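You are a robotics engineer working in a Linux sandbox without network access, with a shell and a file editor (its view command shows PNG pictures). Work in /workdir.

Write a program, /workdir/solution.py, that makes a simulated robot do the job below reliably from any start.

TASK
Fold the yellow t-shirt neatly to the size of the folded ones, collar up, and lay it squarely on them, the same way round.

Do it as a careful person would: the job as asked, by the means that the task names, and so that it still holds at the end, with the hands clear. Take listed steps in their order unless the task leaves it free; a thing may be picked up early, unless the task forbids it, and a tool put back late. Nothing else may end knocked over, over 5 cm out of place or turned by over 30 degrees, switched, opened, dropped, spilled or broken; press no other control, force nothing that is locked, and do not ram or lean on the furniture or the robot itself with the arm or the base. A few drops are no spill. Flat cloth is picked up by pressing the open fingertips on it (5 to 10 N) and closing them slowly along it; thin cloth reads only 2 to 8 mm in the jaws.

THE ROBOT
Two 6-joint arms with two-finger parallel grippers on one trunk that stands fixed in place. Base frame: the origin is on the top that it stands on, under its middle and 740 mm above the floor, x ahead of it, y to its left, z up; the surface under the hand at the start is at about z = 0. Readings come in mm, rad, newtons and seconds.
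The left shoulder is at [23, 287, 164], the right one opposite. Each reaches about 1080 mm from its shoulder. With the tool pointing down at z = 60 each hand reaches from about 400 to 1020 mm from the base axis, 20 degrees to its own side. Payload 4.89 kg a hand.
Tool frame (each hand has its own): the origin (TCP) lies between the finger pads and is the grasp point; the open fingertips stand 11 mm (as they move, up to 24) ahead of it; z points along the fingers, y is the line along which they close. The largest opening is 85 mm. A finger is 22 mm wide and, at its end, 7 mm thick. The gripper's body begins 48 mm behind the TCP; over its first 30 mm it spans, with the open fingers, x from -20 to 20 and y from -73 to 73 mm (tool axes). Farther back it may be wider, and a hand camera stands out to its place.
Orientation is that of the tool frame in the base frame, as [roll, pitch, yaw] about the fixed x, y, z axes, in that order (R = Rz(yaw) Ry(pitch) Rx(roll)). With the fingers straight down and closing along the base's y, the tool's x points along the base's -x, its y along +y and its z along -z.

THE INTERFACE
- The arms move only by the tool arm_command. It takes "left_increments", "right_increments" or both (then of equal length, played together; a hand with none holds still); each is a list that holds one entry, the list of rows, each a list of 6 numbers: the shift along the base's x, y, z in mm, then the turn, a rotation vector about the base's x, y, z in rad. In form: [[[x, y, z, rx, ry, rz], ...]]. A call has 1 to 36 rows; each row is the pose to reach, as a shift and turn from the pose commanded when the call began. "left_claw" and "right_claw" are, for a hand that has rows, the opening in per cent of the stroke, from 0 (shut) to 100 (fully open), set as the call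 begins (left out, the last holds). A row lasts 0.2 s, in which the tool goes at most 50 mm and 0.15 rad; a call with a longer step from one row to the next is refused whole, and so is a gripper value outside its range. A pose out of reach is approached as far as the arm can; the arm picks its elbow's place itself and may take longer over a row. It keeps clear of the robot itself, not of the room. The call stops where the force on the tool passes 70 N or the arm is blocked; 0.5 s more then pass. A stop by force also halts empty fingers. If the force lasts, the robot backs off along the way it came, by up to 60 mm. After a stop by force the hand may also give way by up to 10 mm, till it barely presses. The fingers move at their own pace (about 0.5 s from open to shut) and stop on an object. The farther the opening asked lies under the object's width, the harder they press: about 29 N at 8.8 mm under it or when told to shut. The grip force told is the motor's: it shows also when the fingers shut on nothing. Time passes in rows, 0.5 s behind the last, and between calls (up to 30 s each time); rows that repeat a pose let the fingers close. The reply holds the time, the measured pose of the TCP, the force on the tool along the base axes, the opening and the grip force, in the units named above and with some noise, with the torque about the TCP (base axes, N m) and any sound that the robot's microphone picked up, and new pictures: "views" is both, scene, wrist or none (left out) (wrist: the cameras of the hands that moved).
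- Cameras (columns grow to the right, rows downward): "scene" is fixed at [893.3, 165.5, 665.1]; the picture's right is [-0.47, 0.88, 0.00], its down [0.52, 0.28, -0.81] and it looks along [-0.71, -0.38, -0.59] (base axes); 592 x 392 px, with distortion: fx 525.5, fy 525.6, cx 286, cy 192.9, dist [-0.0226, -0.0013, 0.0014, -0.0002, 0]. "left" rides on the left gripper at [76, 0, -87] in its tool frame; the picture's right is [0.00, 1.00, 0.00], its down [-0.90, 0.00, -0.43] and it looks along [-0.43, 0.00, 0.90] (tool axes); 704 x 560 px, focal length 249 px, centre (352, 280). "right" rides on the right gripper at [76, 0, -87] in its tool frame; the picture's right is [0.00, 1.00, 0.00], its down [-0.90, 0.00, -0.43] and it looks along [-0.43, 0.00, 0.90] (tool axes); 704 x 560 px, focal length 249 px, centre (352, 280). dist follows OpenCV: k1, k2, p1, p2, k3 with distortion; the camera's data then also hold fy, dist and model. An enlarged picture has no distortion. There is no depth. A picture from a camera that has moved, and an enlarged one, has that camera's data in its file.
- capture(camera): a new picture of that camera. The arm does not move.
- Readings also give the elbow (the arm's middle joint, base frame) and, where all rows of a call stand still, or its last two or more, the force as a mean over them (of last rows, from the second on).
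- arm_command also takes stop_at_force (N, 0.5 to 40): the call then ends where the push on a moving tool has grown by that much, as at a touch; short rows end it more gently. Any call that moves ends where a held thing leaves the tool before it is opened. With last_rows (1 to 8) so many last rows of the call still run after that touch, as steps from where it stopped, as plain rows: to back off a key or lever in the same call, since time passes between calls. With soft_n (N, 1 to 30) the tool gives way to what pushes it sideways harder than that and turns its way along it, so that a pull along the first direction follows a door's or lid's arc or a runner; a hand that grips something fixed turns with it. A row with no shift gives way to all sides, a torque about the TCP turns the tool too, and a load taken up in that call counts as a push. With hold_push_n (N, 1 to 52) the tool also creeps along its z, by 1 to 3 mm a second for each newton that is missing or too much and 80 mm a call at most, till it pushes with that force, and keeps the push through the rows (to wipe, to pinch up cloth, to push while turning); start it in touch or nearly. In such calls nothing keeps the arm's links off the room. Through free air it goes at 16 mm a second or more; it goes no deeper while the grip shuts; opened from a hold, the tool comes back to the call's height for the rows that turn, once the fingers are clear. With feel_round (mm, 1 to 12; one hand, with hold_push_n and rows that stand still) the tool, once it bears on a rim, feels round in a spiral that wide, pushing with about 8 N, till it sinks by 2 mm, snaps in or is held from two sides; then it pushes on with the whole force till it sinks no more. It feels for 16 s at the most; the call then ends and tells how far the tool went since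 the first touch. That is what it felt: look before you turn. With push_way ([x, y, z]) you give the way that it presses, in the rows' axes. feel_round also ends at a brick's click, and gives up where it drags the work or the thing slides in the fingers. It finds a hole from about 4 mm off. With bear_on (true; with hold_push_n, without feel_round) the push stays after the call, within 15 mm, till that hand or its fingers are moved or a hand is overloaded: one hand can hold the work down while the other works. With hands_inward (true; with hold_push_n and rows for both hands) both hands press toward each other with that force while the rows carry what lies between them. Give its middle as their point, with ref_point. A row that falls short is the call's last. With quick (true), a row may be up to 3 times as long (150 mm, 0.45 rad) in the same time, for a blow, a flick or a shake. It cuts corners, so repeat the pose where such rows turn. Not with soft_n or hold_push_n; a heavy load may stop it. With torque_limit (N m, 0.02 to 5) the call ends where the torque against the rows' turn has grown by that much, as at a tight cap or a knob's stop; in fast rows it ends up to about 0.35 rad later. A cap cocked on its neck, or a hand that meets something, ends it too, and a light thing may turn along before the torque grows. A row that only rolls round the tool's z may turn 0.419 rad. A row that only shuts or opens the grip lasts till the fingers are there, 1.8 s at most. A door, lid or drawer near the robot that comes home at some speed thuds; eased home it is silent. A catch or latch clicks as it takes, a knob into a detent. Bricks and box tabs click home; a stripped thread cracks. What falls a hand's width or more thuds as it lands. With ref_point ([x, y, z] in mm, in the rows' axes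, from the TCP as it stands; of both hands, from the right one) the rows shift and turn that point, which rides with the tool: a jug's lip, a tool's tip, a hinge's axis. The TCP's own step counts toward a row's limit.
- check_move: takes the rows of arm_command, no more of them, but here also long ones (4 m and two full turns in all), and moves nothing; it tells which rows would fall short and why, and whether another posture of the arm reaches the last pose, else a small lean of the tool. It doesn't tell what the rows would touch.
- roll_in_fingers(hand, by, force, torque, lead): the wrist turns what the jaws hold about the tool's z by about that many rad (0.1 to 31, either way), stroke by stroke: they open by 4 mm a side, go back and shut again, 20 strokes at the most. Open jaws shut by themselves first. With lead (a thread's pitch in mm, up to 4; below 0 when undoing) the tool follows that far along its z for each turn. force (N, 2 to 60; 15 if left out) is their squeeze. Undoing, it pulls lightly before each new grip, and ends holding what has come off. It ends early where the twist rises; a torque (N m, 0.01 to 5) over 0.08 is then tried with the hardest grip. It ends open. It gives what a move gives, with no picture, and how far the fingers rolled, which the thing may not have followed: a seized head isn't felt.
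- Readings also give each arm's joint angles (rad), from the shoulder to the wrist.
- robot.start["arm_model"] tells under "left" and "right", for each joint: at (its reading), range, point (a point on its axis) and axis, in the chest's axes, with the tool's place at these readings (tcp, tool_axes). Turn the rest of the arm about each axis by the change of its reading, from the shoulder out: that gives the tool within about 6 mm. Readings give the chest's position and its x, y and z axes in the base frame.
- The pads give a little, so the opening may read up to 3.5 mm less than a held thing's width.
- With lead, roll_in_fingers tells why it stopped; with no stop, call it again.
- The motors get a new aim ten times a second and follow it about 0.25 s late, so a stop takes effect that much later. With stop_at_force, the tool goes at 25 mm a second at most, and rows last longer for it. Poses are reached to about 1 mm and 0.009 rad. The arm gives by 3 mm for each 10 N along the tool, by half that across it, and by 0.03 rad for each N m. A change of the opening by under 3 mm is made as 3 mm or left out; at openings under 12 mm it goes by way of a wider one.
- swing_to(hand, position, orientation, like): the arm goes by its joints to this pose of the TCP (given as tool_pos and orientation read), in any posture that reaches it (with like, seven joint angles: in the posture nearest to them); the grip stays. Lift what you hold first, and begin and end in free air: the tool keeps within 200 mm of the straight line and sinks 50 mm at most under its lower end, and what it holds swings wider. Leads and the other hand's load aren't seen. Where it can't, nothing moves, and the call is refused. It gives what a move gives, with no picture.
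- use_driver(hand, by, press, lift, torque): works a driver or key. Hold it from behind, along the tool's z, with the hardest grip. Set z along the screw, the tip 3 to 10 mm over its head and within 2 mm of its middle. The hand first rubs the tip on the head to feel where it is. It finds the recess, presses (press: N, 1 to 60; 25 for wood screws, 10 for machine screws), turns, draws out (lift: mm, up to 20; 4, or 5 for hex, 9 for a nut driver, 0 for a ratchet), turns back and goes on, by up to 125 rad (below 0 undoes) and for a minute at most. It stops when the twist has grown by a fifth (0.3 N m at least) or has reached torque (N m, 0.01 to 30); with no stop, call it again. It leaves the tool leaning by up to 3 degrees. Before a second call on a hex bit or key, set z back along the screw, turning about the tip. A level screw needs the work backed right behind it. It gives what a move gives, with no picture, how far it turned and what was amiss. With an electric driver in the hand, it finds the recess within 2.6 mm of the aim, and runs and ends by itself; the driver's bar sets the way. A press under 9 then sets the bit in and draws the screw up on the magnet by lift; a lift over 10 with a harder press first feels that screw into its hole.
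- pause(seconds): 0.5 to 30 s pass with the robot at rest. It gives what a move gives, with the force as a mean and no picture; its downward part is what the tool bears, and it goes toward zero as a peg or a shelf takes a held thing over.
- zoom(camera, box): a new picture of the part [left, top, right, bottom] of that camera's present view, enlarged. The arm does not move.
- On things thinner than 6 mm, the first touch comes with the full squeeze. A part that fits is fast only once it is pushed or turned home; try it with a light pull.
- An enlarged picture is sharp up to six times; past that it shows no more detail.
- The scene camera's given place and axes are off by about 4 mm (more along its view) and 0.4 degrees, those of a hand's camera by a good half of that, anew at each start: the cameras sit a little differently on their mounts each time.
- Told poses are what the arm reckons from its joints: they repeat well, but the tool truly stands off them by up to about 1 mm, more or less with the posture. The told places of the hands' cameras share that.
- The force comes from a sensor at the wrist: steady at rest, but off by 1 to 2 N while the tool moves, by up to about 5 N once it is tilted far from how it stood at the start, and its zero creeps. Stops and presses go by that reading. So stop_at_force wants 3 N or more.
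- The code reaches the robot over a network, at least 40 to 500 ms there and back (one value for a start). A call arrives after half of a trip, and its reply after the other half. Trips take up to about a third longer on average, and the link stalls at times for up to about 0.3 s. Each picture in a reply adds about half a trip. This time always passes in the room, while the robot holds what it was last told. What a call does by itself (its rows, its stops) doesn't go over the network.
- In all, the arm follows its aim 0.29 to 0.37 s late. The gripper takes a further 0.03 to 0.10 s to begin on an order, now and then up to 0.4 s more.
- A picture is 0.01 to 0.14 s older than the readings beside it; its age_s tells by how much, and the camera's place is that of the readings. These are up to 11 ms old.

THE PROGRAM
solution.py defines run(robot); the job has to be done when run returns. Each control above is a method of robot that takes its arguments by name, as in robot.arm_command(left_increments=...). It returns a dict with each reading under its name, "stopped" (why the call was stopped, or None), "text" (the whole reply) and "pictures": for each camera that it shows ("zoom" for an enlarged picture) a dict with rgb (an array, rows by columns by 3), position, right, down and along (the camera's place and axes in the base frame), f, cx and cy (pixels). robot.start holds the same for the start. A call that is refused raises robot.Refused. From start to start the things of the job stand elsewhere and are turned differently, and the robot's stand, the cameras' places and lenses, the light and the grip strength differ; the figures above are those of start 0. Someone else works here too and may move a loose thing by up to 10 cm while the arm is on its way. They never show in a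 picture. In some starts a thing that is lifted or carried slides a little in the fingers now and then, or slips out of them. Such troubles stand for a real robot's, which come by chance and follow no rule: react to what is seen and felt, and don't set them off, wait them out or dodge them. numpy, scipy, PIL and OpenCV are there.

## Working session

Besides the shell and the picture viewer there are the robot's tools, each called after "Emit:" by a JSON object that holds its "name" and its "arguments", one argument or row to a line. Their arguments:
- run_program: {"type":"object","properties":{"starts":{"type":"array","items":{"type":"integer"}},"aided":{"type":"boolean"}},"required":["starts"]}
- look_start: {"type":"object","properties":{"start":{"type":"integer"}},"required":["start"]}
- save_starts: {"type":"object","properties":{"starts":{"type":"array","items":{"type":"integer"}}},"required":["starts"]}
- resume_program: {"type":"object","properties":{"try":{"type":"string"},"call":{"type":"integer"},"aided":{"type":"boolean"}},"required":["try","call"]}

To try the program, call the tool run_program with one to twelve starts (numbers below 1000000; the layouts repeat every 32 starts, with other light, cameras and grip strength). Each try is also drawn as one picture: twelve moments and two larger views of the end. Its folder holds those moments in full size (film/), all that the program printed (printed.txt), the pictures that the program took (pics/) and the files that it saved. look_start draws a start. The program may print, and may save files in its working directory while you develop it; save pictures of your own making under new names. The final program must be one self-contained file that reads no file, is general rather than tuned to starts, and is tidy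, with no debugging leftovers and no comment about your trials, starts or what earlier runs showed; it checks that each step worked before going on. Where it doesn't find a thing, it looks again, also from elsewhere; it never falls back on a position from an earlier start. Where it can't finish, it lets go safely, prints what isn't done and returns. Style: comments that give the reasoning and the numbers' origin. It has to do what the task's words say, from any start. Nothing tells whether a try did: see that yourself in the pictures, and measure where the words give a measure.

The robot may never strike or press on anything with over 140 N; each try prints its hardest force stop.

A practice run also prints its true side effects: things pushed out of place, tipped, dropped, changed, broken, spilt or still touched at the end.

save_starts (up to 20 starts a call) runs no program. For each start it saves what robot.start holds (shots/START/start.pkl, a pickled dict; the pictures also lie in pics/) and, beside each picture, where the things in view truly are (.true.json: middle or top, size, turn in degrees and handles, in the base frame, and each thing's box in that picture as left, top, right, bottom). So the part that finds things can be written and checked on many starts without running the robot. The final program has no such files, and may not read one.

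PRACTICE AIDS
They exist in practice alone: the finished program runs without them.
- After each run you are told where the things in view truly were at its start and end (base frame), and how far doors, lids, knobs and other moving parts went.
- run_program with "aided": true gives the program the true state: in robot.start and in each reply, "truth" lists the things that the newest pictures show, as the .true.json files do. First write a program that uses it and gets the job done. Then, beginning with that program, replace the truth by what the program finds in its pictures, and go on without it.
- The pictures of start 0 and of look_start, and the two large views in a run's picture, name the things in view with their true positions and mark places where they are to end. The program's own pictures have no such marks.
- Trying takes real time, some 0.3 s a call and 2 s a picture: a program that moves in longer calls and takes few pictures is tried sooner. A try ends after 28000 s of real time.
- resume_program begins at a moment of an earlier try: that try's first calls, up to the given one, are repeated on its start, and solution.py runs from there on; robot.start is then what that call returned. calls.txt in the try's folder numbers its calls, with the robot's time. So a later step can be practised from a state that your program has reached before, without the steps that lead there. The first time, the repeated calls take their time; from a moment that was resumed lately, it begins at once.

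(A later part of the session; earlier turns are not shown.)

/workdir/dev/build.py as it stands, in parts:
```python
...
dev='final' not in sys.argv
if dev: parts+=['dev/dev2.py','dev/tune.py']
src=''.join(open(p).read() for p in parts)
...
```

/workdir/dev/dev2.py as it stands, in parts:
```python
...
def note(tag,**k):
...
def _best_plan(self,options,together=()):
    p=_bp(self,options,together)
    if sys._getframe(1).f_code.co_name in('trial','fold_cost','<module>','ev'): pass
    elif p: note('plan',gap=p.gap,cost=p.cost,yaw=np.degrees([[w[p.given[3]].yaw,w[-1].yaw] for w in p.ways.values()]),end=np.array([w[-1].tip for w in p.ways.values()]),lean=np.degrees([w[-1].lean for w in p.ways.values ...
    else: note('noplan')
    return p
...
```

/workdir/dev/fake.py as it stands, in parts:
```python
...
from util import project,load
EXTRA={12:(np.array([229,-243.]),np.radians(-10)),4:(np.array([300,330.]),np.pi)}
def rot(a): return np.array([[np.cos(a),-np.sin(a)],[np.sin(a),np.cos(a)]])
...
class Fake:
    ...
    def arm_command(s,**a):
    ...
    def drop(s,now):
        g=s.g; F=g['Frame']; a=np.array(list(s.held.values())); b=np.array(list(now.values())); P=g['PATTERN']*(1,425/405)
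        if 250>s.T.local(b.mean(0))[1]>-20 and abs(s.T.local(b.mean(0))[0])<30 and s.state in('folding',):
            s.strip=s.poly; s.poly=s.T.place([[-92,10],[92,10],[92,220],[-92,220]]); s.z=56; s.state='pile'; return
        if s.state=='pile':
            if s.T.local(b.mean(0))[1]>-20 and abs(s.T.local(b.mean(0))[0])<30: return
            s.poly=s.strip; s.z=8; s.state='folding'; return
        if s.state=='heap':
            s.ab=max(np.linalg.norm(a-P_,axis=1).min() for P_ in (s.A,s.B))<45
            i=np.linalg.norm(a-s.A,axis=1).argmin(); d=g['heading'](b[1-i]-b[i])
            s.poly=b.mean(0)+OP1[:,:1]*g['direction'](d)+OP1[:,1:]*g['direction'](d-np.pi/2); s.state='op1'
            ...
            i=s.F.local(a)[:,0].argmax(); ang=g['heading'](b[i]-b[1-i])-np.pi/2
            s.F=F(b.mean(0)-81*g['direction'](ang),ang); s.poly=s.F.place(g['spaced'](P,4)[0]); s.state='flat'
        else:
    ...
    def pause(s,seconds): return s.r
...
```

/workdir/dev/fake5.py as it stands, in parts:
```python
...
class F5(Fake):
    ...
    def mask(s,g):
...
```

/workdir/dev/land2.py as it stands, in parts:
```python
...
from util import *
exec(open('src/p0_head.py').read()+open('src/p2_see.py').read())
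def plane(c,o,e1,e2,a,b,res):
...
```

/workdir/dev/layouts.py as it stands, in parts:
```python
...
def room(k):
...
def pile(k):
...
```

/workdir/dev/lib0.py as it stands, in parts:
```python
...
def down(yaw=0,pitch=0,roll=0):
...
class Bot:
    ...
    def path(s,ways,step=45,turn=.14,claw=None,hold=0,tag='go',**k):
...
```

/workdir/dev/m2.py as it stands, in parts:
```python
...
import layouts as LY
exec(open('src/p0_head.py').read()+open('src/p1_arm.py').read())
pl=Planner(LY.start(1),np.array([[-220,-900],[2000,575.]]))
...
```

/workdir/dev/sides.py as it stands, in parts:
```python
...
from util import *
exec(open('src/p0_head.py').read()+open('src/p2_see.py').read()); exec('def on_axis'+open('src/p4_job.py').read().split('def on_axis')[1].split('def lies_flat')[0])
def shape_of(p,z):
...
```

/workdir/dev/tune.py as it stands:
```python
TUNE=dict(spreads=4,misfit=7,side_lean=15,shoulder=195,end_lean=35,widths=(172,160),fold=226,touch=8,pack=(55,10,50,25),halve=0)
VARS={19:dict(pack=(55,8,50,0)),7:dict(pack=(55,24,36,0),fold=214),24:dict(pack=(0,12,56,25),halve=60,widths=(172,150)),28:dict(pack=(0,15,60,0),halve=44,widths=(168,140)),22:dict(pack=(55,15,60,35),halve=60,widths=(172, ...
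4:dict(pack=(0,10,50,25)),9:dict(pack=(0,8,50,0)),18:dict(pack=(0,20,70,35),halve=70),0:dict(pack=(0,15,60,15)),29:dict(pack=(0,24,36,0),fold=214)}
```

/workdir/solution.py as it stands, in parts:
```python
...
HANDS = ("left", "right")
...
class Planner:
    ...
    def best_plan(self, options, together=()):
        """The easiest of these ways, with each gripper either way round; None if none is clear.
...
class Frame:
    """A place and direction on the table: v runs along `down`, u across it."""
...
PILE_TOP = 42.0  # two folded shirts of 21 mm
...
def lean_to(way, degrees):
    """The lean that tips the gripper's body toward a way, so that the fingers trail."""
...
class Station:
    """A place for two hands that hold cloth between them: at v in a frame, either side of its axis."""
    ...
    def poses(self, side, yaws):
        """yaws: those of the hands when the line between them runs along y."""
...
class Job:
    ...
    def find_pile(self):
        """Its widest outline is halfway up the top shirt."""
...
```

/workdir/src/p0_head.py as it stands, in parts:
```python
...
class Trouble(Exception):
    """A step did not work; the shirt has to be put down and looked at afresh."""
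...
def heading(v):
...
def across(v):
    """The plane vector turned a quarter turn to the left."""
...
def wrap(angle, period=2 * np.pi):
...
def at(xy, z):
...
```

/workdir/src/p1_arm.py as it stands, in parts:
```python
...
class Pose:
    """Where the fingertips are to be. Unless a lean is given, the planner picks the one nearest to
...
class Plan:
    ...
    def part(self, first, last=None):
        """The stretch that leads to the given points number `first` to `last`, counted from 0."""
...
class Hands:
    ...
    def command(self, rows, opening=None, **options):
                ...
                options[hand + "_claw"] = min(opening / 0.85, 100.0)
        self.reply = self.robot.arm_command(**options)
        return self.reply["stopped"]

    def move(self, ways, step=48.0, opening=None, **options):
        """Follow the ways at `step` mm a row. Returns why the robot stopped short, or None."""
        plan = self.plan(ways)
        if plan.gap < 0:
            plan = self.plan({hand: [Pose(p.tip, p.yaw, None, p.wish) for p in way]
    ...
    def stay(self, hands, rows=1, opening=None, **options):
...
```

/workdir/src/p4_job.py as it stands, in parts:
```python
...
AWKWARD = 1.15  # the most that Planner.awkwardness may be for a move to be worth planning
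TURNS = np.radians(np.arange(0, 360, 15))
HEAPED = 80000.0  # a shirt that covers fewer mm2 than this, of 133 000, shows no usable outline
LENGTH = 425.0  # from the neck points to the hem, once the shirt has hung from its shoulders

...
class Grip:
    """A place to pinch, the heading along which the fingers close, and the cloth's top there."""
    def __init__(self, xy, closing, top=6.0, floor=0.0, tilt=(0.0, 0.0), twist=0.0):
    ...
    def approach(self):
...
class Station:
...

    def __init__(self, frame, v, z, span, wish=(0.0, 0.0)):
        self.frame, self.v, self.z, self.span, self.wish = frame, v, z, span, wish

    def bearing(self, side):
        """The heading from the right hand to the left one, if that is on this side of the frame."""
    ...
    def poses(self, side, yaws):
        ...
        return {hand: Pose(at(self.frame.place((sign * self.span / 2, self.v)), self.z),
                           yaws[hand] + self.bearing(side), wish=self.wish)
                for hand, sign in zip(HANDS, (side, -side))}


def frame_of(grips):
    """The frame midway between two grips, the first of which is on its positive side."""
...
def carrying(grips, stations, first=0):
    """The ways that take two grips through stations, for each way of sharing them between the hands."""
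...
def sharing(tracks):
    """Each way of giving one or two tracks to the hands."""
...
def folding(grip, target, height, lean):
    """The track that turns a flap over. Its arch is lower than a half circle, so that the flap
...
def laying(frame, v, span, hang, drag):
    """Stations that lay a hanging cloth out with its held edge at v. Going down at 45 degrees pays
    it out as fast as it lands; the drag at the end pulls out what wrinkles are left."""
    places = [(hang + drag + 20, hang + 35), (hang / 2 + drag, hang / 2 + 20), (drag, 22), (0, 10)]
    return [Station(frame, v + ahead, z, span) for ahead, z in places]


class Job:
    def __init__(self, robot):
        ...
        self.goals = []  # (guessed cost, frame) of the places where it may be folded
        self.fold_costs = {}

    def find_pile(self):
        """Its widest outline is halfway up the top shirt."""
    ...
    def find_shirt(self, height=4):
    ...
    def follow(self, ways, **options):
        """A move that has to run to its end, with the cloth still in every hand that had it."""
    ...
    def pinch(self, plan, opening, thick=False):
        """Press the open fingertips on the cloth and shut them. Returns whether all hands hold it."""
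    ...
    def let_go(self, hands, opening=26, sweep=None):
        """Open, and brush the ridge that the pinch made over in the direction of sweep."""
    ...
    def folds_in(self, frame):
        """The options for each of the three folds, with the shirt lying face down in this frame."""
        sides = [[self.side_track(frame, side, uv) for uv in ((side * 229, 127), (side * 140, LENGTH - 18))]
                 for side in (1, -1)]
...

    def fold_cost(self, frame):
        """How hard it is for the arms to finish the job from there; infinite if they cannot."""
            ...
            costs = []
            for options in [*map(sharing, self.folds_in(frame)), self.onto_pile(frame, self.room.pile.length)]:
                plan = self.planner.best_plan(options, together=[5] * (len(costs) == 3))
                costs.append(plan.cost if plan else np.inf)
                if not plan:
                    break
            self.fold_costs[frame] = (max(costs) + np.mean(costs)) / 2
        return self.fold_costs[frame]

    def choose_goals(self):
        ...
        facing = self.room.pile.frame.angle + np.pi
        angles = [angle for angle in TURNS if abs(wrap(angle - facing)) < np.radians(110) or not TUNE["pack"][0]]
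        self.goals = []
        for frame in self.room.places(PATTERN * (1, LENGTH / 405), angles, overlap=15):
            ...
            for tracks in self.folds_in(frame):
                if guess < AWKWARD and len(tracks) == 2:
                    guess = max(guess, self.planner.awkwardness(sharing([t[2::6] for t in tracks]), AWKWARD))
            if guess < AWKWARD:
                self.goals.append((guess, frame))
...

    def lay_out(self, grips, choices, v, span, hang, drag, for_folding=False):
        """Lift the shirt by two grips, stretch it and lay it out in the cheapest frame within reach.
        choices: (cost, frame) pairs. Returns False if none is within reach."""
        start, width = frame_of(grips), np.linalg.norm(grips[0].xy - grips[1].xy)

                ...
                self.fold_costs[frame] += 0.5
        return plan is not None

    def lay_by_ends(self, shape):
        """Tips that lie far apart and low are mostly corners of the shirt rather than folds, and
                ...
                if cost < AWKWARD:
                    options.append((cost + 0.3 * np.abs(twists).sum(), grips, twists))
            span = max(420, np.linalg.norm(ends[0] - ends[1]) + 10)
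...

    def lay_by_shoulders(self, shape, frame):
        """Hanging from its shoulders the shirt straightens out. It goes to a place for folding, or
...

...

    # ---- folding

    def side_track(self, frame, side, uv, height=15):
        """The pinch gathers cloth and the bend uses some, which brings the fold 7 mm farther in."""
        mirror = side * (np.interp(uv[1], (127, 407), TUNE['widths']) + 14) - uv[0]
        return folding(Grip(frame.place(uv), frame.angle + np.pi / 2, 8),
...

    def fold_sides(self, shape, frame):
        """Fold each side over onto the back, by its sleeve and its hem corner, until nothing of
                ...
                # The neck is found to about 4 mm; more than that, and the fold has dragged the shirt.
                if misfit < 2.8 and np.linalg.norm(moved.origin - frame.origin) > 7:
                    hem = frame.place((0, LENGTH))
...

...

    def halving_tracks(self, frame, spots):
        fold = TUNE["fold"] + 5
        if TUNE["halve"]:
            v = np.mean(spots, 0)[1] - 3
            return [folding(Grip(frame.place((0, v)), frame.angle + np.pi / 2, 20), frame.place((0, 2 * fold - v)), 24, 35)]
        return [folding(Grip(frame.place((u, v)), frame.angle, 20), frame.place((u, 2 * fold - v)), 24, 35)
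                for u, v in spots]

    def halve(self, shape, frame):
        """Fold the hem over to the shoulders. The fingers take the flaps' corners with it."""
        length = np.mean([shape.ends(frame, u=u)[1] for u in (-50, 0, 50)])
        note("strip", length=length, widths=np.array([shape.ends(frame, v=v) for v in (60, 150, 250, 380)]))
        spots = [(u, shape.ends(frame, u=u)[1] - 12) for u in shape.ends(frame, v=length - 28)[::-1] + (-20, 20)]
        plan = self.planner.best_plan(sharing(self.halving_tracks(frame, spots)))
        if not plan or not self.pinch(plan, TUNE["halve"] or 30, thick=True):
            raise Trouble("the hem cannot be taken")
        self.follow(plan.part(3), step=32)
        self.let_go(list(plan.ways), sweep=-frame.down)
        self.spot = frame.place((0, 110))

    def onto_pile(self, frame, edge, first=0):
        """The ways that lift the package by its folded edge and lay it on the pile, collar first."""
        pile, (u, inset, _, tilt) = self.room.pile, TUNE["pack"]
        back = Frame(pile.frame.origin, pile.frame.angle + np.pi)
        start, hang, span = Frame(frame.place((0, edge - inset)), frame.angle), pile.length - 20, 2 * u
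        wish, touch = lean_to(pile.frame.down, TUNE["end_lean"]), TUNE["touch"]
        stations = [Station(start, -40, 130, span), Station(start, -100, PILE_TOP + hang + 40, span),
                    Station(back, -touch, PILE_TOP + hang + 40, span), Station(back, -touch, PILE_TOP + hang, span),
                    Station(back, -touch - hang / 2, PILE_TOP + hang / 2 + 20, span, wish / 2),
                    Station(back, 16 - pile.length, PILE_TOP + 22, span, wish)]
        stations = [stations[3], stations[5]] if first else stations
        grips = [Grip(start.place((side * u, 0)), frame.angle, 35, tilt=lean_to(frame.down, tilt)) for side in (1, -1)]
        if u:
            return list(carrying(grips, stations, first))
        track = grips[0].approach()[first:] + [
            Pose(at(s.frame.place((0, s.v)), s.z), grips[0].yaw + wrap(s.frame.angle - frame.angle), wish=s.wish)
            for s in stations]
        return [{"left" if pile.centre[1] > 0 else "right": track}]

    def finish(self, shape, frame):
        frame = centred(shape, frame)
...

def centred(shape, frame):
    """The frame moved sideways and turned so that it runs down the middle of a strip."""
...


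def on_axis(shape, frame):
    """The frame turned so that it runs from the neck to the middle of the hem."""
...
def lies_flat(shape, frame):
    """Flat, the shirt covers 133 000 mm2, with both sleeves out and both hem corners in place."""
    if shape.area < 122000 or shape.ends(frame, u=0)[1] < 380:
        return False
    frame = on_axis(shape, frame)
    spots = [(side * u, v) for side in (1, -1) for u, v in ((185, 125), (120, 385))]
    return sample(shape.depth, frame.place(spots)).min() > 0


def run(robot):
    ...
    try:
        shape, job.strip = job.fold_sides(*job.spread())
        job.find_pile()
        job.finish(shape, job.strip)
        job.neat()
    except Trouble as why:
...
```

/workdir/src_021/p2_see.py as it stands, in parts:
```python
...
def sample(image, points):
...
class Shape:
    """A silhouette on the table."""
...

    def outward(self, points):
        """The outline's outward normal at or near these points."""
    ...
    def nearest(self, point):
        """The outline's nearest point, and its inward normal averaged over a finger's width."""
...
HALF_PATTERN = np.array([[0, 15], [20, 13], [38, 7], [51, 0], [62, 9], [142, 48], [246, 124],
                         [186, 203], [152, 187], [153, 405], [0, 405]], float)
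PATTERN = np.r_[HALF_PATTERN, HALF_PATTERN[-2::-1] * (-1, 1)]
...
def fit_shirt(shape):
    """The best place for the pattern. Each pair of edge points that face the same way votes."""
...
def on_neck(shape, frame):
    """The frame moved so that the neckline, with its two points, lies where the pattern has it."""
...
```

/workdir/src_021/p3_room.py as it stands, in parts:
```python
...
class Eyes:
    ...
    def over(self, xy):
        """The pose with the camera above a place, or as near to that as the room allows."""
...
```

View /workdir/tmp/a.png

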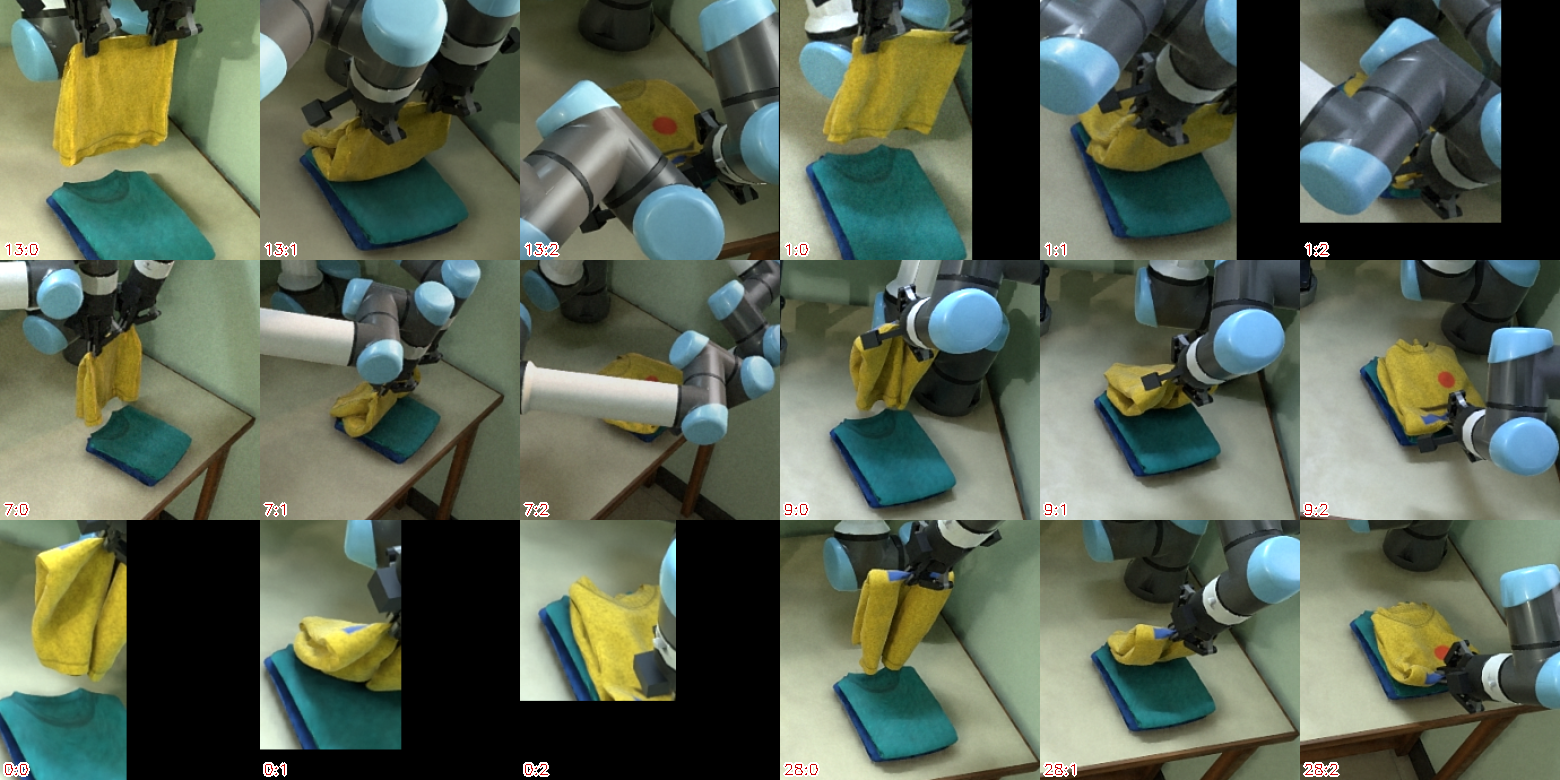

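```bash
cd /workdir; cat > dev/reach.py <<'EOF'
import sys,os,time; sys.path.insert(0,'/workdir/dev')
import numpy as np, fake
fake.EXTRA[4]=(np.array([283,356.]),np.radians(162))
src=open('/workdir/solution.py').read(); os.chdir('/workdir/tmp')
def ev(o,t=()):
    p=j.planner.best_plan(o,t); return f'{p.cost:.1f}/{p.gap:.0f}' if p else 'X'
for k in sys.argv[1:]:
    g={}; exec(compile(src,'solution.py','exec'),g); globals().update({n:g[n] for n in 'Frame Station Pose at lean_to PILE_TOP HANDS wrap'.split()})
    j=g['Job'](fake.Fake(int(k),g)); j.find_pile(); pile=j.room.pile; back=Frame(pile.frame.origin,pile.frame.angle+np.pi); row=[]
    for span,touch in ((130,8),(110,8),(130,30)):
        hang=pile.length-20; wish=lean_to(pile.frame.down,35)
        st=[Station(back,-touch,PILE_TOP+hang+40,span),Station(back,-touch,PILE_TOP+hang,span),Station(back,-touch-hang/2,PILE_TOP+hang/2+20,span,wish/2),Station(back,16-pile.length,PILE_TOP+22,span,wish)]
        opts=[]
        for side in (1,-1):
            ps=[s.poses(side,{h:np.pi/2 for h in HANDS}) for s in st]; w={h:[p[h] for p in ps] for h in HANDS}
            if not g['crossed'](w): opts.append(w)
        row.append(ev(opts))
    print(k,np.round(pile.centre),round(np.degrees(pile.frame.angle)),row,flush=True)
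EOF
sed -i 's/4:(np.array(\[300,330.\]),np.pi)/4:(np.array([283,356.]),np.radians(162))/' dev/fake.py
export OMP_NUM_THREADS=1; (timeout 550 python3 dev/reach.py $(seq 0 2 31) > tmp/o1.txt 2>&1 & timeout 550 python3 dev/reach.py $(seq 1 2 31) > tmp/o2.txt 2>&1; wait); cat tmp/o1.txt tmp/o2.txt | sort -n | cut -c1-200
```

```text
0 [279. 293.] 32 ['1.3/20', '0.7/21', '0.7/19']
1 [338. 373.] 14 ['0.7/27', '0.4/17', '0.8/12']
2 [298. 342.] 330 ['0.8/14', '1.1/12', '0.7/19']
3 [273. 549.] 357 ['X', '1.6/11', '1.3/14']
4 [283. 356.] 342 ['1.9/6', '1.3/12', '0.8/15']
5 [284. 553.] 9 ['0.9/21', '1.1/22', '0.7/17']
6 [ 256. -247.] 149 ['1.3/18', '1.3/17', '1.3/18']
7 [412. 228.] 8 ['0.3/22', '0.3/21', '0.1/22']
8 [287. 251.] 355 ['0.7/22', '0.7/22', '0.6/19']
9 [276. 277.] 25 ['0.9/16', '0.7/19', '0.7/25']
10 [323. 428.] 331 ['0.7/17', '0.7/19', '0.6/19']
11 [303. 441.] 8 ['1.3/20', '0.9/16', '1.4/10']
12 [ 229. -243.] 170 ['1.4/17', '1.4/18', '1.4/18']
13 [372. 292.] 6 ['0.4/21', '0.5/18', '0.4/21']
14 [306. 479.] 11 ['0.9/17', '0.9/19', '0.8/17']
15 [299. 351.] 11 ['0.9/20', '0.9/20', '0.7/19']
16 [313. 523.] 331 ['1.1/15', '0.9/15', '0.7/17']
17 [280. 324.] 12 ['0.9/25', '0.9/18', '0.7/16']
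18 [321. 408.] 18 ['0.8/12', '0.6/15', '0.5/18']
19 [371. 338.] 350 ['0.7/19', '0.6/18', '0.6/21']
20 [244. 601.] 4 ['1.9/8', 'X', '1.5/12']
21 [317. 385.] 5 ['1.4/15', '1.0/18', '0.9/17']
22 [313. 344.] 4 ['0.7/18', '0.9/19', '0.4/17']
23 [238. 646.] 331 ['X', 'X', 'X']
24 [365. 287.] 2 ['0.4/22', '0.5/20', '0.4/22']
25 [335. 285.] 341 ['0.4/20', '0.4/19', '0.6/27']
26 [282. 238.] 337 ['0.7/19', '0.7/21', '0.6/24']
27 [283. 334.] 344 ['0.9/16', '1.1/15', '0.9/16']
28 [352. 281.] 5 ['0.6/24', '0.6/18', '0.4/22']
29 [306. 251.] 11 ['0.7/18', '0.7/17', '0.6/18']
30 [354. 528.] 336 ['0.7/19', '0.7/22', '0.7/22']
31 [289. 305.] 27 ['0.9/18', '0.7/18', '0.7/19']
```

```bash
cd /workdir; python3 dev/mont.py 022 13,19,7,1,28,9,0,29 -2 w=260 half=150 z=15 cols=4; cp tmp/a.png tmp/b.png; for k in 24 1 28 4; do sed -n '/@ ends/,/@ spread/p' runs/022_start$k/log.txt | head -12 | cut -c1-150| grep -v zoom; done; cat dev/op1.py
```

```text
@ ends cost=0.7 twists=[0, -35] cpu=10
@ lay cost=1.2 fold=None angle=90.0 at=[299, -288] cpu=19
  #15 arm_ 15r {'claw': 47} real 14/111 t 41.6 | l [132, -11, 118] F[0, 0, 1] o39.9 | r [312, -99, 124] F[0, 0, 1] o39.9 
  #16 arm_ 3r {'claw': 35} real 5/116 t 43.5 | l [131, -4, 65] F[2, 1, 2] o30.0 | r [312, -97, 65] F[0, 0, 0] o30.0 
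  #17 arm_ 7r {} real 25/140 t 45.9 | l [131, -2, 28] F[2, 1, 6] o30.0 | r [311, -99, 29] F[0, 0, 0] o30.0 
  #18 arm_ 1r {'hold_push_n': 7, 'claw': 0} real 78/218 t 48.2 | l [132, -3, 29] F[2, 1, 8] o4.0 | r [311, -99, 28] F[-1, -1, 6] o3.1 
  #19 arm_ 32r {} real 383/601 t 55.8 | l [404, 88, 402] F[0, 0, -1] o3.1 | r [193, 87, 401] F[0, 0, 0] o2.7 
  #20 arm_ 20r {'stop_at_force': 3} real 180/781 t 60.8 | l [492, 88, 402] F[-2, 0, 0] o3.1 | r [107, 86, 401] F[3, 0, -1] o2.7 stopped in row 18 (rig
  #21 arm_ 19r {} real 200/981 t 65.7 | l [488, -288, 35] F[-1, 1, 2] o3.1 | r [110, -275, 32] F[1, 2, 1] o2.7 
  #22 arm_ 1r {'claw': 31} real 62/1043 t 67.2 | l [489, -288, 35] F[0, 0, 1] o26.0 | r [110, -274, 31] F[0, 1, -1] o26.0 
  #23 arm_ 26r {'claw': 47} real 69/1112 t 73.5 | l [450, 337, 354] F[-1, -1, 1] o39.9 | r [365, -115, 524] F[1, -1, 0] o39.9 
@ ends cost=0.3 twists=[0, -35] cpu=9
@ lay cost=0.5 fold=None angle=90.0 at=[295, -213] cpu=11
  #15 arm_ 16r {'claw': 47} real 8/75 t 30.9 | l [128, 53, 124] F[0, 0, 0] o40.0 | r [337, 28, 123] F[0, 0, 0] o40.3 
  #16 arm_ 2r {'claw': 35} real 5/80 t 32.4 | l [131, 56, 66] F[0, 0, 1] o30.1 | r [338, 26, 64] F[-1, 0, 0] o30.4 
  #17 arm_ 7r {} real 15/96 t 34.7 | l [134, 59, 30] F[0, 1, 5] o30.1 | r [337, 27, 28] F[0, 0, 4] o30.7 
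  #18 arm_ 1r {'hold_push_n': 7, 'claw': 0} real 140/235 t 40.5 | l [134, 58, 30] F[0, 1, 7] o4.5 | r [338, 27, 28] F[0, 0, 6] o4.0 
  #19 arm_ 33r {} real 322/557 t 47.9 | l [401, 163, 402] F[0, 0, 0] o3.5 | r [188, 162, 401] F[0, 0, 0] o4.0 
  #20 arm_ 18r {'stop_at_force': 3} real 141/699 t 52.2 | l [479, 163, 402] F[-1, 1, 0] o3.5 | r [119, 156, 399] F[2, -1, 0] o4.0 stopped in row 15 (r
  #21 arm_ 19r {} real 174/873 t 56.8 | l [475, -213, 35] F[0, 0, 1] o3.5 | r [112, -207, 34] F[0, 1, 2] o4.0 
  #22 arm_ 1r {'claw': 31} real 49/922 t 58.0 | l [475, -213, 34] F[0, 1, 0] o25.6 | r [111, -208, 34] F[-1, 1, 0] o25.6 
  #23 arm_ 20r {'claw': 47} real 54/976 t 62.9 | l [449, 340, 355] F[0, 0, 0] o39.7 | r [362, -40, 523] F[1, -1, 0] o39.7 
@ ends cost=0.0 twists=[0, 0] cpu=10
@ lay cost=1.5 fold=None angle=90.0 at=[297, -288] cpu=24
  #15 arm_ 13r {'claw': 47} real 19/122 t 45.8 | l [154, 85, 122] F[-1, -1, 0] o40.0 | r [341, -14, 123] F[0, -2, 0] o39.5 
  #16 arm_ 3r {'claw': 35} real 5/127 t 47.4 | l [157, 90, 65] F[0, 0, 0] o30.0 | r [342, -15, 65] F[1, -1, 0] o29.7 
  #17 arm_ 7r {} real 28/155 t 49.8 | l [160, 97, 29] F[0, 0, 4] o30.0 | r [341, -15, 28] F[0, -2, 2] o30.0 
  #18 arm_ 1r {'hold_push_n': 7, 'claw': 0} real 75/230 t 52.0 | l [160, 96, 30] F[1, -1, 6] o3.9 | r [341, -15, 28] F[-1, -1, 6] o3.6 
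  #19 arm_ 29r {} real 338/568 t 58.9 | l [403, 87, 401] F[0, 1, -1] o3.1 | r [191, 87, 402] F[-1, -1, -2] o3.1 
  #20 arm_ 18r {'stop_at_force': 3} real 146/715 t 63.3 | l [481, 88, 401] F[0, 0, -1] o3.1 | r [114, 87, 402] F[1, -1, -1] o3.1 stopped in row 15 (ri
  #21 arm_ 19r {} real 174/888 t 68.1 | l [477, -289, 35] F[-1, 1, 0] o3.1 | r [116, -275, 32] F[0, 1, 5] o3.1 
  #22 arm_ 1r {'claw': 31} real 94/982 t 70.3 | l [478, -288, 34] F[0, 1, 0] o26.3 | r [116, -275, 32] F[0, 0, 0] o26.0 
  #23 arm_ 26r {'claw': 47} real 66/1048 t 76.7 | l [450, 336, 354] F[-1, 0, -1] o40.3 | r [363, -116, 522] F[0, -2, -1] o40.0 
@ ends cost=0.0 twists=[0, 0] cpu=13
@ lay cost=0.4 fold=None angle=90.0 at=[301, -213] cpu=14
  #15 arm_ 16r {'claw': 47} real 7/90 t 31.6 | l [147, 57, 124] F[-1, 1, 0] o40.3 | r [342, -28, 124] F[0, 0, 1] o39.9 
  #16 arm_ 2r {'claw': 35} real 2/92 t 32.8 | l [149, 60, 65] F[-1, 0, 0] o30.4 | r [341, -28, 64] F[0, 0, 0] o30.0 
  #17 arm_ 7r {} real 24/117 t 35.0 | l [151, 63, 29] F[-2, 1, 4] o30.4 | r [341, -28, 28] F[0, 0, 4] o30.0 
  #18 arm_ 1r {'hold_push_n': 7, 'claw': 0} real 49/165 t 37.0 | l [152, 62, 30] F[1, -1, 7] o3.6 | r [341, -28, 28] F[-1, 0, 7] o3.6 
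  #19 arm_ 28r {} real 289/455 t 43.3 | l [406, 162, 402] F[0, -1, -1] o3.1 | r [195, 158, 402] F[0, 0, 0] o3.1 
  #20 arm_ 20r {'stop_at_force': 3} real 162/617 t 48.0 | l [492, 163, 401] F[-3, 0, 0] o3.1 | r [109, 150, 400] F[2, 0, -1] o3.1 stopped in row 18 (l
  #21 arm_ 19r {} real 169/786 t 52.5 | l [488, -214, 35] F[-2, -1, 1] o3.1 | r [117, -208, 34] F[0, 0, 0] o3.1 
  #22 arm_ 1r {'claw': 31} real 40/826 t 53.7 | l [488, -214, 34] F[0, -1, 0] o26.5 | r [116, -207, 34] F[-1, 0, 0] o26.0 
  #23 arm_ 19r {'claw': 47} real 39/865 t 58.4 | l [449, 340, 354] F[0, 0, 0] o40.3 | r [368, -40, 524] F[0, 0, 0] o39.9 
import sys,os; sys.path.insert(0,'/workdir/dev')
import numpy as np, fake
src=open('/workdir/solution.py').read(); os.chdir('/workdir/tmp')
class Stop(BaseException): pass
for k in sys.argv[1:]:
    g={}; exec(compile(src,'solution.py','exec'),g)
    def pinch(self,plan,*a,**kw):
        print(k,round(plan.cost,1),*[f"\n    {h} yaw {round(np.degrees(w[plan.given[3]].yaw))}->{round(np.degrees(w[-1].yaw))} end {np.round(w[-1].tip[:2])} "+' '.join(str(np.round(np.degrees(w[plan.given[i+1]].lean)).astype(int).tolist()) for i in range(2,len(plan.given)-1)) for h,w in plan.ways.items()]); raise Stop
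    g['Job'].pinch=pinch
    try: g['run'](fake.Fake(int(k),g))
    except Stop: pass
```

View /workdir/tmp/b.png

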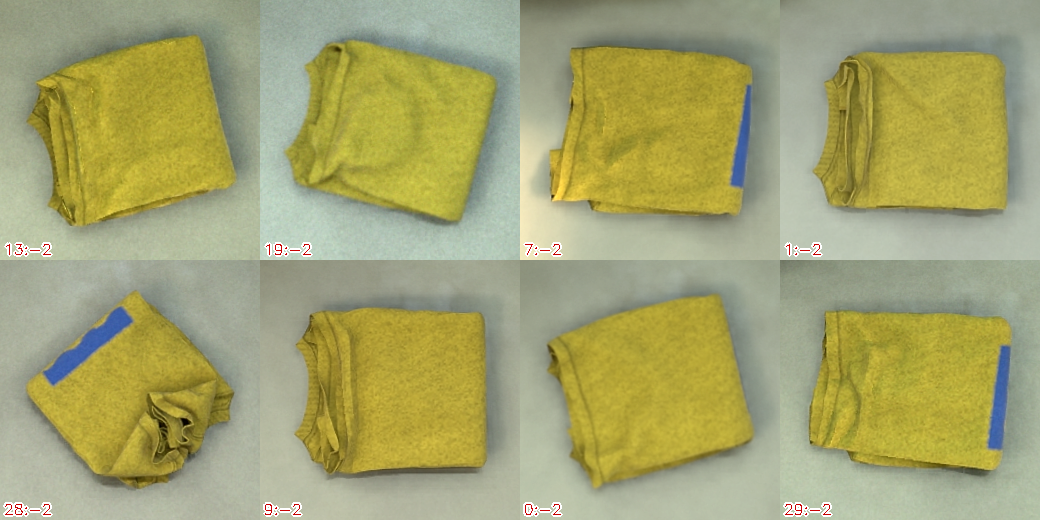

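```bash
cd /workdir; cp -r src src_022; python3 - <<'EOF'
p='src/p4_job.py'; s=open(p).read()
def sub(a,b,n=1):
    global s
    assert s.count(a)>=1,a
    s=s.replace(a,b)
sub('''    def __init__(self, frame, v, z, span, wish=(0.0, 0.0)):
        self.frame, self.v, self.z, self.span, self.wish = frame, v, z, span, wish
''','''    def __init__(self, frame, v, z, span, wish=(0.0, 0.0), toe=0.0):
        self.frame, self.v, self.z, self.span, self.wish, self.toe = frame, v, z, span, wish, toe
''')
sub("yaws[hand] + self.bearing(side), wish=self.wish)","yaws[hand] + self.bearing(side) + sign * self.toe, wish=self.wish)")
sub('''it out as fast as it lands; the drag at the end pulls out what wrinkles are left."""
    places = [(hang + drag + 20, hang + 35), (hang / 2 + drag, hang / 2 + 20), (drag, 22), (0, 10)]''',
'''it out as fast as it lands. The drag that pulls out the last wrinkles is over at a height of
    75 mm, before a part that droops ahead of the hands reaches the table and could be run over."""
    places = [(hang + drag + 20, hang + 35), (hang / 2 + drag, hang / 2 + 20), (20, 75), (0, 10)]''')
# lay_out returns the frame
sub('''choices: (cost, frame) pairs. Returns False if none is within reach."""''','''choices: (cost, frame) pairs. Returns the frame, or None if none is within reach."""''')
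sub("        return plan is not None\n","        return frame\n")
sub("options.append((cost + 0.3 * np.abs(twists).sum(), grips, twists))","options.append((cost + TUNE['twist'] * np.abs(twists).sum(), grips, twists))")
a=s.index("    def lay_by_shoulders"); b=s.index("    # ---- folding")
s=s[:a]+'''    def lay_by_shoulders(self, shape, frame, turn_over):
        """Hanging from its shoulders the shirt straightens out. It goes to a place for folding, or
        else is turned toward one as far as the arms can. Returns its new frame, or None."""
        SHOULDER = TUNE['shoulder']
        grips, v = [], np.interp(SHOULDER, *HALF_PATTERN[:7].T)
        # The face that leads on the way down ends underneath, so swapped hands turn the shirt over.
        for side in (-1, 1) if turn_over else (1, -1):
            spot, inward = shape.nearest(frame.place((side * SHOULDER, v)))
            grips.append(Grip(spot + 13 * inward, heading(across(inward))))
        move = v, 2 * SHOULDER + 10, LENGTH - v - 25, 30
        laid = self.lay_out(grips, self.goals, *move, for_folding=True)
        if laid:
            return laid
        now, wanted = frame_of(grips).angle, self.goals[0][1].angle
        angles = [a for a in TURNS if turn_over or abs(wrap(a - wanted)) < abs(wrap(now - wanted))]
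        outline = np.clip(PATTERN, (-180, 0), (180, 330))
        return self.lay_out(grips, [(abs(wrap(place.angle - wanted)), place)
                                    for place in self.room.places(outline, angles, overlap=10)], *move)

    def lay_by_hem(self, shape, frame):
        """Hanging upside down, the shirt unrolls a collar or shoulder that was tucked under it."""
        local, grips = frame.local(shape.outline), []
        for side in (-1, 1):
            corner = local[(local @ (side, 1)).argmax()]
            if np.linalg.norm(corner - (side * 150, LENGTH - 20)) > 90:
                return None
            grips.append(Grip(frame.place(corner - (side * 17, 14)), frame.angle + np.pi / 2))
        choices = [(cost, Frame(goal.place((0, LENGTH)), goal.angle + np.pi)) for cost, goal in self.goals]
        return self.lay_out(grips, choices, 14, 290, LENGTH - 30, 30)

    def spread(self):
        """Work on the shirt until it lies flat and face down. Returns its silhouette and frame."""
        laid = None  # the frame, if it has just been laid from its shoulders
        for _ in range(TUNE["spreads"]):
            shape = self.find_shirt()
            fit = fit_shirt(shape)
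            frame, misfit = on_neck(shape, fit.frame)
            note("spread", score=fit.score, area=shape.area, misfit=misfit, print=shape.print_area, at=frame.origin, angle=np.degrees(frame.angle))
            face_up, neck_out = shape.print_area > 100, misfit < CLEAN_NECK
            if shape.area > HEAPED:
                if neck_out and not face_up and lies_flat(shape, frame):
                    if self.fold_cost(on_axis(shape, frame)) < np.inf:
                        return shape, frame
                if laid and not neck_out and self.lay_by_hem(shape, laid):
                    laid = None
                    continue
                if neck_out or (misfit < 7 and not laid and not face_up):
                    laid = self.lay_by_shoulders(shape, frame if neck_out else fit.frame, face_up)
                    if laid:
                        continue
            self.lay_by_ends(shape)
            laid = None
        raise Trouble("the shirt does not come to lie flat")

'''+s[b:]
sub("LENGTH = 425.0 ","CLEAN_NECK = 2.8  # mm by which the outline of a collar that lies out may differ from the pattern\nLENGTH = 425.0 ")
sub("if misfit < 2.8 and np","if misfit < CLEAN_NECK and np")
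sub('''mirror = side * (np.interp(uv[1], (127, 407), TUNE['widths']) + 14) - uv[0]''','''mirror = side * (2 * np.interp(uv[1], (127, 407), TUNE['widths'][side < 0::2]) + 14) - uv[0]''')
sub("((side * 229, 127), (side * 140, LENGTH - 18))","((side * 205, 135), (side * 140, LENGTH - 18))")
a=s.index("    def halving_tracks"); b=s.index("def centred")
s=s[:a]+'''    def halving_tracks(self, frame, spots):
        return [folding(Grip(frame.place((u, v)), frame.angle, 20), frame.place((u, 2 * TUNE["fold"] + 10 - v)), 24, 35)
                for u, v in spots]

    def halve(self, shape, frame):
        """Fold the hem over to the shoulders. The fingers take the flaps with it. Returns the frame."""
        for _ in range(3):
            frame = centred(shape, frame)
            length = np.mean([shape.ends(frame, u=u)[1] for u in (-50, 0, 50)])
            note("strip", length=length, widths=np.array([shape.ends(frame, v=v) for v in (60, 150, 250, 380)]))
            spots = [(u, shape.ends(frame, u=u)[1] - 12) for u in shape.ends(frame, v=length - 28)[::-1] + (-20, 20)]
            plan = self.planner.best_plan(sharing(self.halving_tracks(frame, spots)))
            if not plan:
                break
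            if self.pinch(plan, 30, thick=True):
                self.follow(plan.part(3), step=32)
                self.let_go(HANDS, sweep=-frame.down)
                self.spot = frame.place((0, 110))
                return frame
            shape = self.find_shirt(8)
        raise Trouble("the hem cannot be taken")

    def carrying_plan(self, edge, span):
        """The plan that lifts the package by its folded edge, where the frame `edge` begins, and
        lays it on the pile, collar first. With a span of 0 one hand does that."""
        pile, (inset, _, tilt) = self.room.pile, TUNE["pack"]
        back = Frame(pile.frame.origin, pile.frame.angle + np.pi)
        start, hang = Frame(edge.place((0, -inset)), edge.angle), pile.length - 20
        wish, high, toe = lean_to(pile.frame.down, TUNE["end_lean"]), PILE_TOP + hang + 40, np.radians(TUNE["toe"])
        hang_wish = lean_to(pile.frame.down, TUNE["hang_lean"])
        grips = [Grip(start.place((side * span / 2, 0)), edge.angle + TUNE["spine"] * (span == 0), 35, tilt=lean_to(edge.down, tilt))
                 for side in (1, -1)]
        for touch in (8, 25):
            stations = [Station(start, -40, 130, span), Station(start, -100, high, span, toe=toe),
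                        Station(back, -touch - 60, high, span, hang_wish, toe), Station(back, -touch, high - 35, span, hang_wish, toe),
                        Station(back, -touch - hang / 2, PILE_TOP + hang / 2 + 20, span, wish / 2, toe / 2),
                        Station(back, 22 - pile.length, PILE_TOP + 22, span, wish),
                        Station(back, -8 - pile.length, PILE_TOP + 34, span, wish),
                        Station(back, -20 - pile.length, PILE_TOP + 100, span, wish / 2)]
            if span:
                options = carrying(grips, stations)
            else:
                options = [{"left" if pile.centre[1] > 0 else "right": grips[0].approach() + [
                    Pose(at(s.frame.place((0, s.v)), s.z), grips[0].yaw + wrap(s.frame.angle - edge.angle), wish=s.wish)
                    for s in stations]}]
            plan = self.planner.best_plan(options, together=[5])
            if plan:
                return plan
        return None

    def stack(self, frame):
        """Carry the package to the pile."""
        for _ in range(3):
            shape = self.find_shirt(15).hull()
            ends = [shape.ends(frame, u=u)[1] for u in (55, -55)]
            sides = shape.ends(frame, v=min(ends) - 30)
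            note("package", ends=np.array(ends), top=shape.ends(frame, u=0)[0], u=np.array([shape.ends(frame, v=v) for v in (60, 120, min(ends) - 30)]))
            edge = Frame(frame.place((sides.mean(), np.mean(ends) - 2)), frame.angle - np.arctan2(ends[0] - ends[1], 110) / 2)
            spans = [np.ptp(sides) - TUNE["margin"], 110] * self.two_handed + [0]
            plan = next(filter(None, (self.carrying_plan(edge, span) for span in spans)), None)
            if not plan:
                break
            if self.pinch(plan, TUNE["pack"][1], thick=True):
                self.follow(plan.part(3, 6), step=40, views="scene")
                self.follow(plan.part(7, 8), step=30)
                self.spot = self.room.pile.centre
                self.hands.stay(plan.ways, opening=26)
                self.follow(plan.part(9), step=20)
                return
        raise Trouble("the folded shirt cannot be taken")

    def neat(self):
        pile = self.room.pile
        shape = self.find_shirt(PILE_TOP + 14)
        hull = shape.hull()
        local = pile.frame.local(shape.outline)
        off = np.r_[local.min(0) - (-pile.width / 2, 0), local.max(0) - (pile.width / 2, pile.length)]
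        note("result", off=off, u=np.array([hull.ends(pile.frame, v=v) for v in (50, 110, 190)]), fill=100 * hull.area / np.prod(np.ptp(local, axis=0)), print=shape.print_area)
        return np.abs(off).max() < 20


'''+s[b:]
sub('''            for options in [*map(sharing, self.folds_in(frame)), self.onto_pile(frame, self.room.pile.length)]:
                plan = self.planner.best_plan(options, together=[5] * (len(costs) == 3))
                costs.append(plan.cost if plan else np.inf)
                if not plan:
                    break
''','''            edge = Frame(frame.place((0, self.room.pile.length)), frame.angle)
            for tracks in self.folds_in(frame) + [None]:
                plan = self.planner.best_plan(sharing(tracks)) if tracks else self.carrying_plan(edge, 125 * self.two_handed)
                costs.append(plan.cost if plan else np.inf)
                if not plan:
                    break
''')
sub('''        angles = [angle for angle in TURNS if abs(wrap(angle - facing)) < np.radians(110) or not TUNE["pack"][0]]
''','''        angles = [angle for angle in TURNS if abs(wrap(angle - facing)) < np.radians(115) or not self.two_handed]
''')
sub("if guess < AWKWARD and len(tracks) == 2:","if guess < AWKWARD:")
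sub("        self.fold_costs = {}\n","        self.fold_costs = {}\n        self.two_handed = TUNE['two']\n")
sub('''    if shape.area < 122000 or shape.ends(frame, u=0)[1] < 380:
        return False
    frame = on_axis(shape, frame)
    spots = [(side * u, v) for side in (1, -1) for u, v in ((185, 125), (120, 385))]
    return sample(shape.depth, frame.place(spots)).min() > 0
''','''    if shape.area < 124000 or shape.ends(frame, u=0)[1] < LENGTH - 22:
        return False
    frame = on_axis(shape, frame)
    spots = [(side * u, v) for side in (1, -1) for u, v in ((175, 120), (120, 385))]
    return sample(shape.depth, frame.place(spots)).min() > 0
''')
sub('''        shape, job.strip = job.fold_sides(*job.spread())
        job.find_pile()
        job.finish(shape, job.strip)
''','''        frame = job.halve(*job.fold_sides(*job.spread()))
        spot = job.spot
        job.find_pile()
        job.stack(frame)
''')
s=s.replace("        spot = job.spot\n","")
open(p,'w').write(s)
p='src/p2_see.py'; s=open(p).read()
sub('''    def outward(self, points):''','''    def hull(self):
        """The silhouette with its bays filled, such as the one that the print makes at a fold."""
        corners = cv2.convexHull(np.argwhere(self.mask)[:, ::-1])
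        return Shape(cv2.fillConvexPoly(np.zeros(self.mask.shape, np.uint8), corners, 1) > 0)

    def outward(self, points):''')
open(p,'w').write(s)
p='src/p1_arm.py'; s=open(p).read()
sub('''        self.reply = self.robot.arm_command(**options)
        return self.reply["stopped"]''','''        try:
            self.reply = self.robot.arm_command(**options)
        except self.robot.Refused as why:
            # A call may be broken off halfway, so the arms' places have to be read again.
            self.reply = self.robot.pause(seconds=0.5)
            return str(why)
        return self.reply["stopped"]''')
open(p,'w').write(s)
open('dev/tune.py','w').write('''TUNE=dict(spreads=5,twist=0.3,side_lean=15,shoulder=150,end_lean=35,hang_lean=0,widths=(82,74,77,77),fold=222,pack=(12,50,15),margin=40,toe=0,spine=0,two=True)
VARS={23:dict(two=False)}
''')
f=open('dev/fake.py').read().replace("b.mean(0)-81*","b.mean(0)-54*")
f=f.replace("s.poly=s.F.place(g['spaced'](P,4)[0]); s.state='flat'","s.poly=s.F.place(np.clip(g['spaced'](P,4)[0],(-220,-9),(220,999))); s.state='flat'")
open('dev/fake.py','w').write(f)
EOF
sed -i "s/if sys._getframe(1).f_code.co_name in('trial','fold_cost','<module>','ev'): pass/if {sys._getframe(i).f_code.co_name for i in (1,2)}\&{'trial','fold_cost','<module>','ev'}: pass/" dev/dev2.py; grep -n _getframe dev/dev2.py
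python3 dev/build.py; (bash dev/all.sh > tmp/all.txt 2>&1 &) ; sleep 560; cat tmp/all0.txt tmp/all1.txt | sort -n | cut -c1-170
```

```text
27:    if {sys._getframe(i).f_code.co_name for i in (1,2)}&{'trial','fold_cost','<module>','ev'}: pass
built 1438 lines
0 AB 17s sim 163 ['222', '105'] cost 0.4 0.4 1.1 0.1 0.8 1.2 ['@ result off=[-1, 11, 1, 2] u=[[-93, 94], [-93, 93], [-93, 9']
1 AB 20s sim 161 ['222', '89'] cost 0.5 0.3 0.4 0.0 0.7 1.1 ['@ result off=[0, 11, 0, 3] u=[[-94, 93], [-94, 94], [-93, 93']
2 AB 34s sim 153 ['222', '239'] cost 0.4 0.1 0.1 0.2 0.9 1.1 ['@ result off=[-1, 11, 1, 2] u=[[-93, 93], [-93, 93], [-93, 9']
3 AB 45s sim 167 ['222', '74'] cost 0.4 0.3 0.4 0.0 1.1 1.8 ['@ result off=[-1, 12, 1, 2] u=[[-92, 92], [-93, 93], [-93, 9']
4 AB 33s sim 153 ['222', '270'] cost 0.4 0.4 0.1 0.5 0.7 X 1.5 ['@ result off=[-1, 11, 1, 2] u=[[-93, 93], [-93, 93], [-93, 9']
5 AB 30s sim 163 ['207', '270'] cost 0.9 0.3 0.1 0.4 0.7 X 1.5 ['@ result off=[-1, 11, 1, 2] u=[[-93, 93], [-94, 92], [-93, 9']
6 AB 101s sim 145 ['27', '0'] cost 0.6 0.4 0.0 0.0 0.2 1.5 ['']
7 AB 12s sim 163 ['222', '74'] cost 0.4 0.4 0.1 0.0 1.0 1.1 ['@ result off=[-1, 11, 1, 2] u=[[-93, 93], [-93, 93], [-94, 9']
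8 AB 14s sim 166 ['222', '74'] cost 0.6 0.4 0.4 0.0 1.2 1.4 ['@ result off=[0, 11, 1, 1] u=[[-93, 92], [-94, 93], [-93, 92']
9 AB 17s sim 165 ['222', '105'] cost 0.4 0.4 1.1 0.1 0.8 1.1 ['@ result off=[-1, 11, 1, 2] u=[[-93, 93], [-93, 93], [-94, 9']
10 AB 28s sim 153 ['222', '120'] cost 0.4 0.4 0.3 0.1 0.4 0.7 ['@ result off=[-1, 11, 0, 2] u=[[-94, 93], [-94, 93], [-93, 9']
11 AB 45s sim 155 ['222', '270'] cost 0.6 0.4 0.1 0.5 0.7 0.9 ['@ result off=[-1, 11, 1, 2] u=[[-94, 93], [-94, 94], [-93, 9']
12 AB 275s sim 135 ['147', '284', '0', '0'] cost 0.3 0.0 0.4 0.4 0.4 ['@ trouble why=the shirt does not come to lie flat cpu=272']
13 AB 16s sim 168 ['222', '74'] cost 0.4 0.3 0.5 0.0 0.8 0.4 ['@ result off=[-1, 11, 1, 2] u=[[-92, 93], [-93, 93], [-93, 9']
14 AB 27s sim 170 ['162', '285'] cost 0.7 0.4 0.3 0.3 1.2 1.1 ['@ result off=[-1, 12, 0, 2] u=[[-93, 93], [-93, 93], [-94, 9']
15 AB 26s sim 162 ['222', '89'] cost 0.4 0.1 0.6 0.0 0.7 0.9 ['@ result off=[-1, 11, 1, 2] u=[[-93, 93], [-93, 93], [-94, 9']
16 AB 30s sim 170 ['222', '74'] cost 0.6 0.3 0.4 0.0 1.1 1.1 ['@ result off=[0, 11, 0, 2] u=[[-94, 93], [-93, 94], [-93, 93']
17 AB 23s sim 163 ['222', '105'] cost 0.4 0.6 0.4 0.1 0.9 0.9 ['@ result off=[-1, 12, 1, 2] u=[[-94, 93], [-93, 93], [-93, 9']
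19 AB 15s sim 160 ['222', '105'] cost 0.4 0.4 0.4 0.2 0.7 1.1 ['@ result off=[0, 11, 0, 1] u=[[-92, 93], [-94, 93], [-93, 93']
21 AB 71s sim 155 ['222', '239'] cost 0.8 0.4 0.1 0.6 0.9 X 1.1 ['@ result off=[-1, 11, 1, 2] u=[[-92, 93], [-93, 94], [-92, 9']
23 AB 30s sim 160 ['222', '285'] cost 0.9 0.3 0.0 0.3 0.8 1.1 ['@ result off=[0, 11, 1, 2] u=[[-93, 93], [-93, 93], [-93, 93']
25 AB 12s sim 159 ['222', '74'] cost 0.4 0.3 0.4 0.0 1.1 0.7 ['@ result off=[-1, 11, 1, 2] u=[[-93, 93], [-93, 93], [-93, 9']
27 AB 39s sim 152 ['222', '270'] cost 0.4 0.1 0.0 0.6 0.6 1.3 ['@ result off=[-1, 12, 1, 1] u=[[-93, 93], [-92, 94], [-94, 9']
29 AB 14s sim 160 ['222', '89'] cost 0.6 0.4 0.4 0.0 0.9 1.1 ['@ result off=[-1, 11, 1, 2] u=[[-93, 93], [-93, 93], [-94, 9']
31 AB 12s sim 164 ['222', '105'] cost 0.4 0.6 0.4 0.1 0.9 0.9 ['@ result off=[-1, 10, 1, 2] u=[[-93, 93], [-93, 94], [-93, 9']
```

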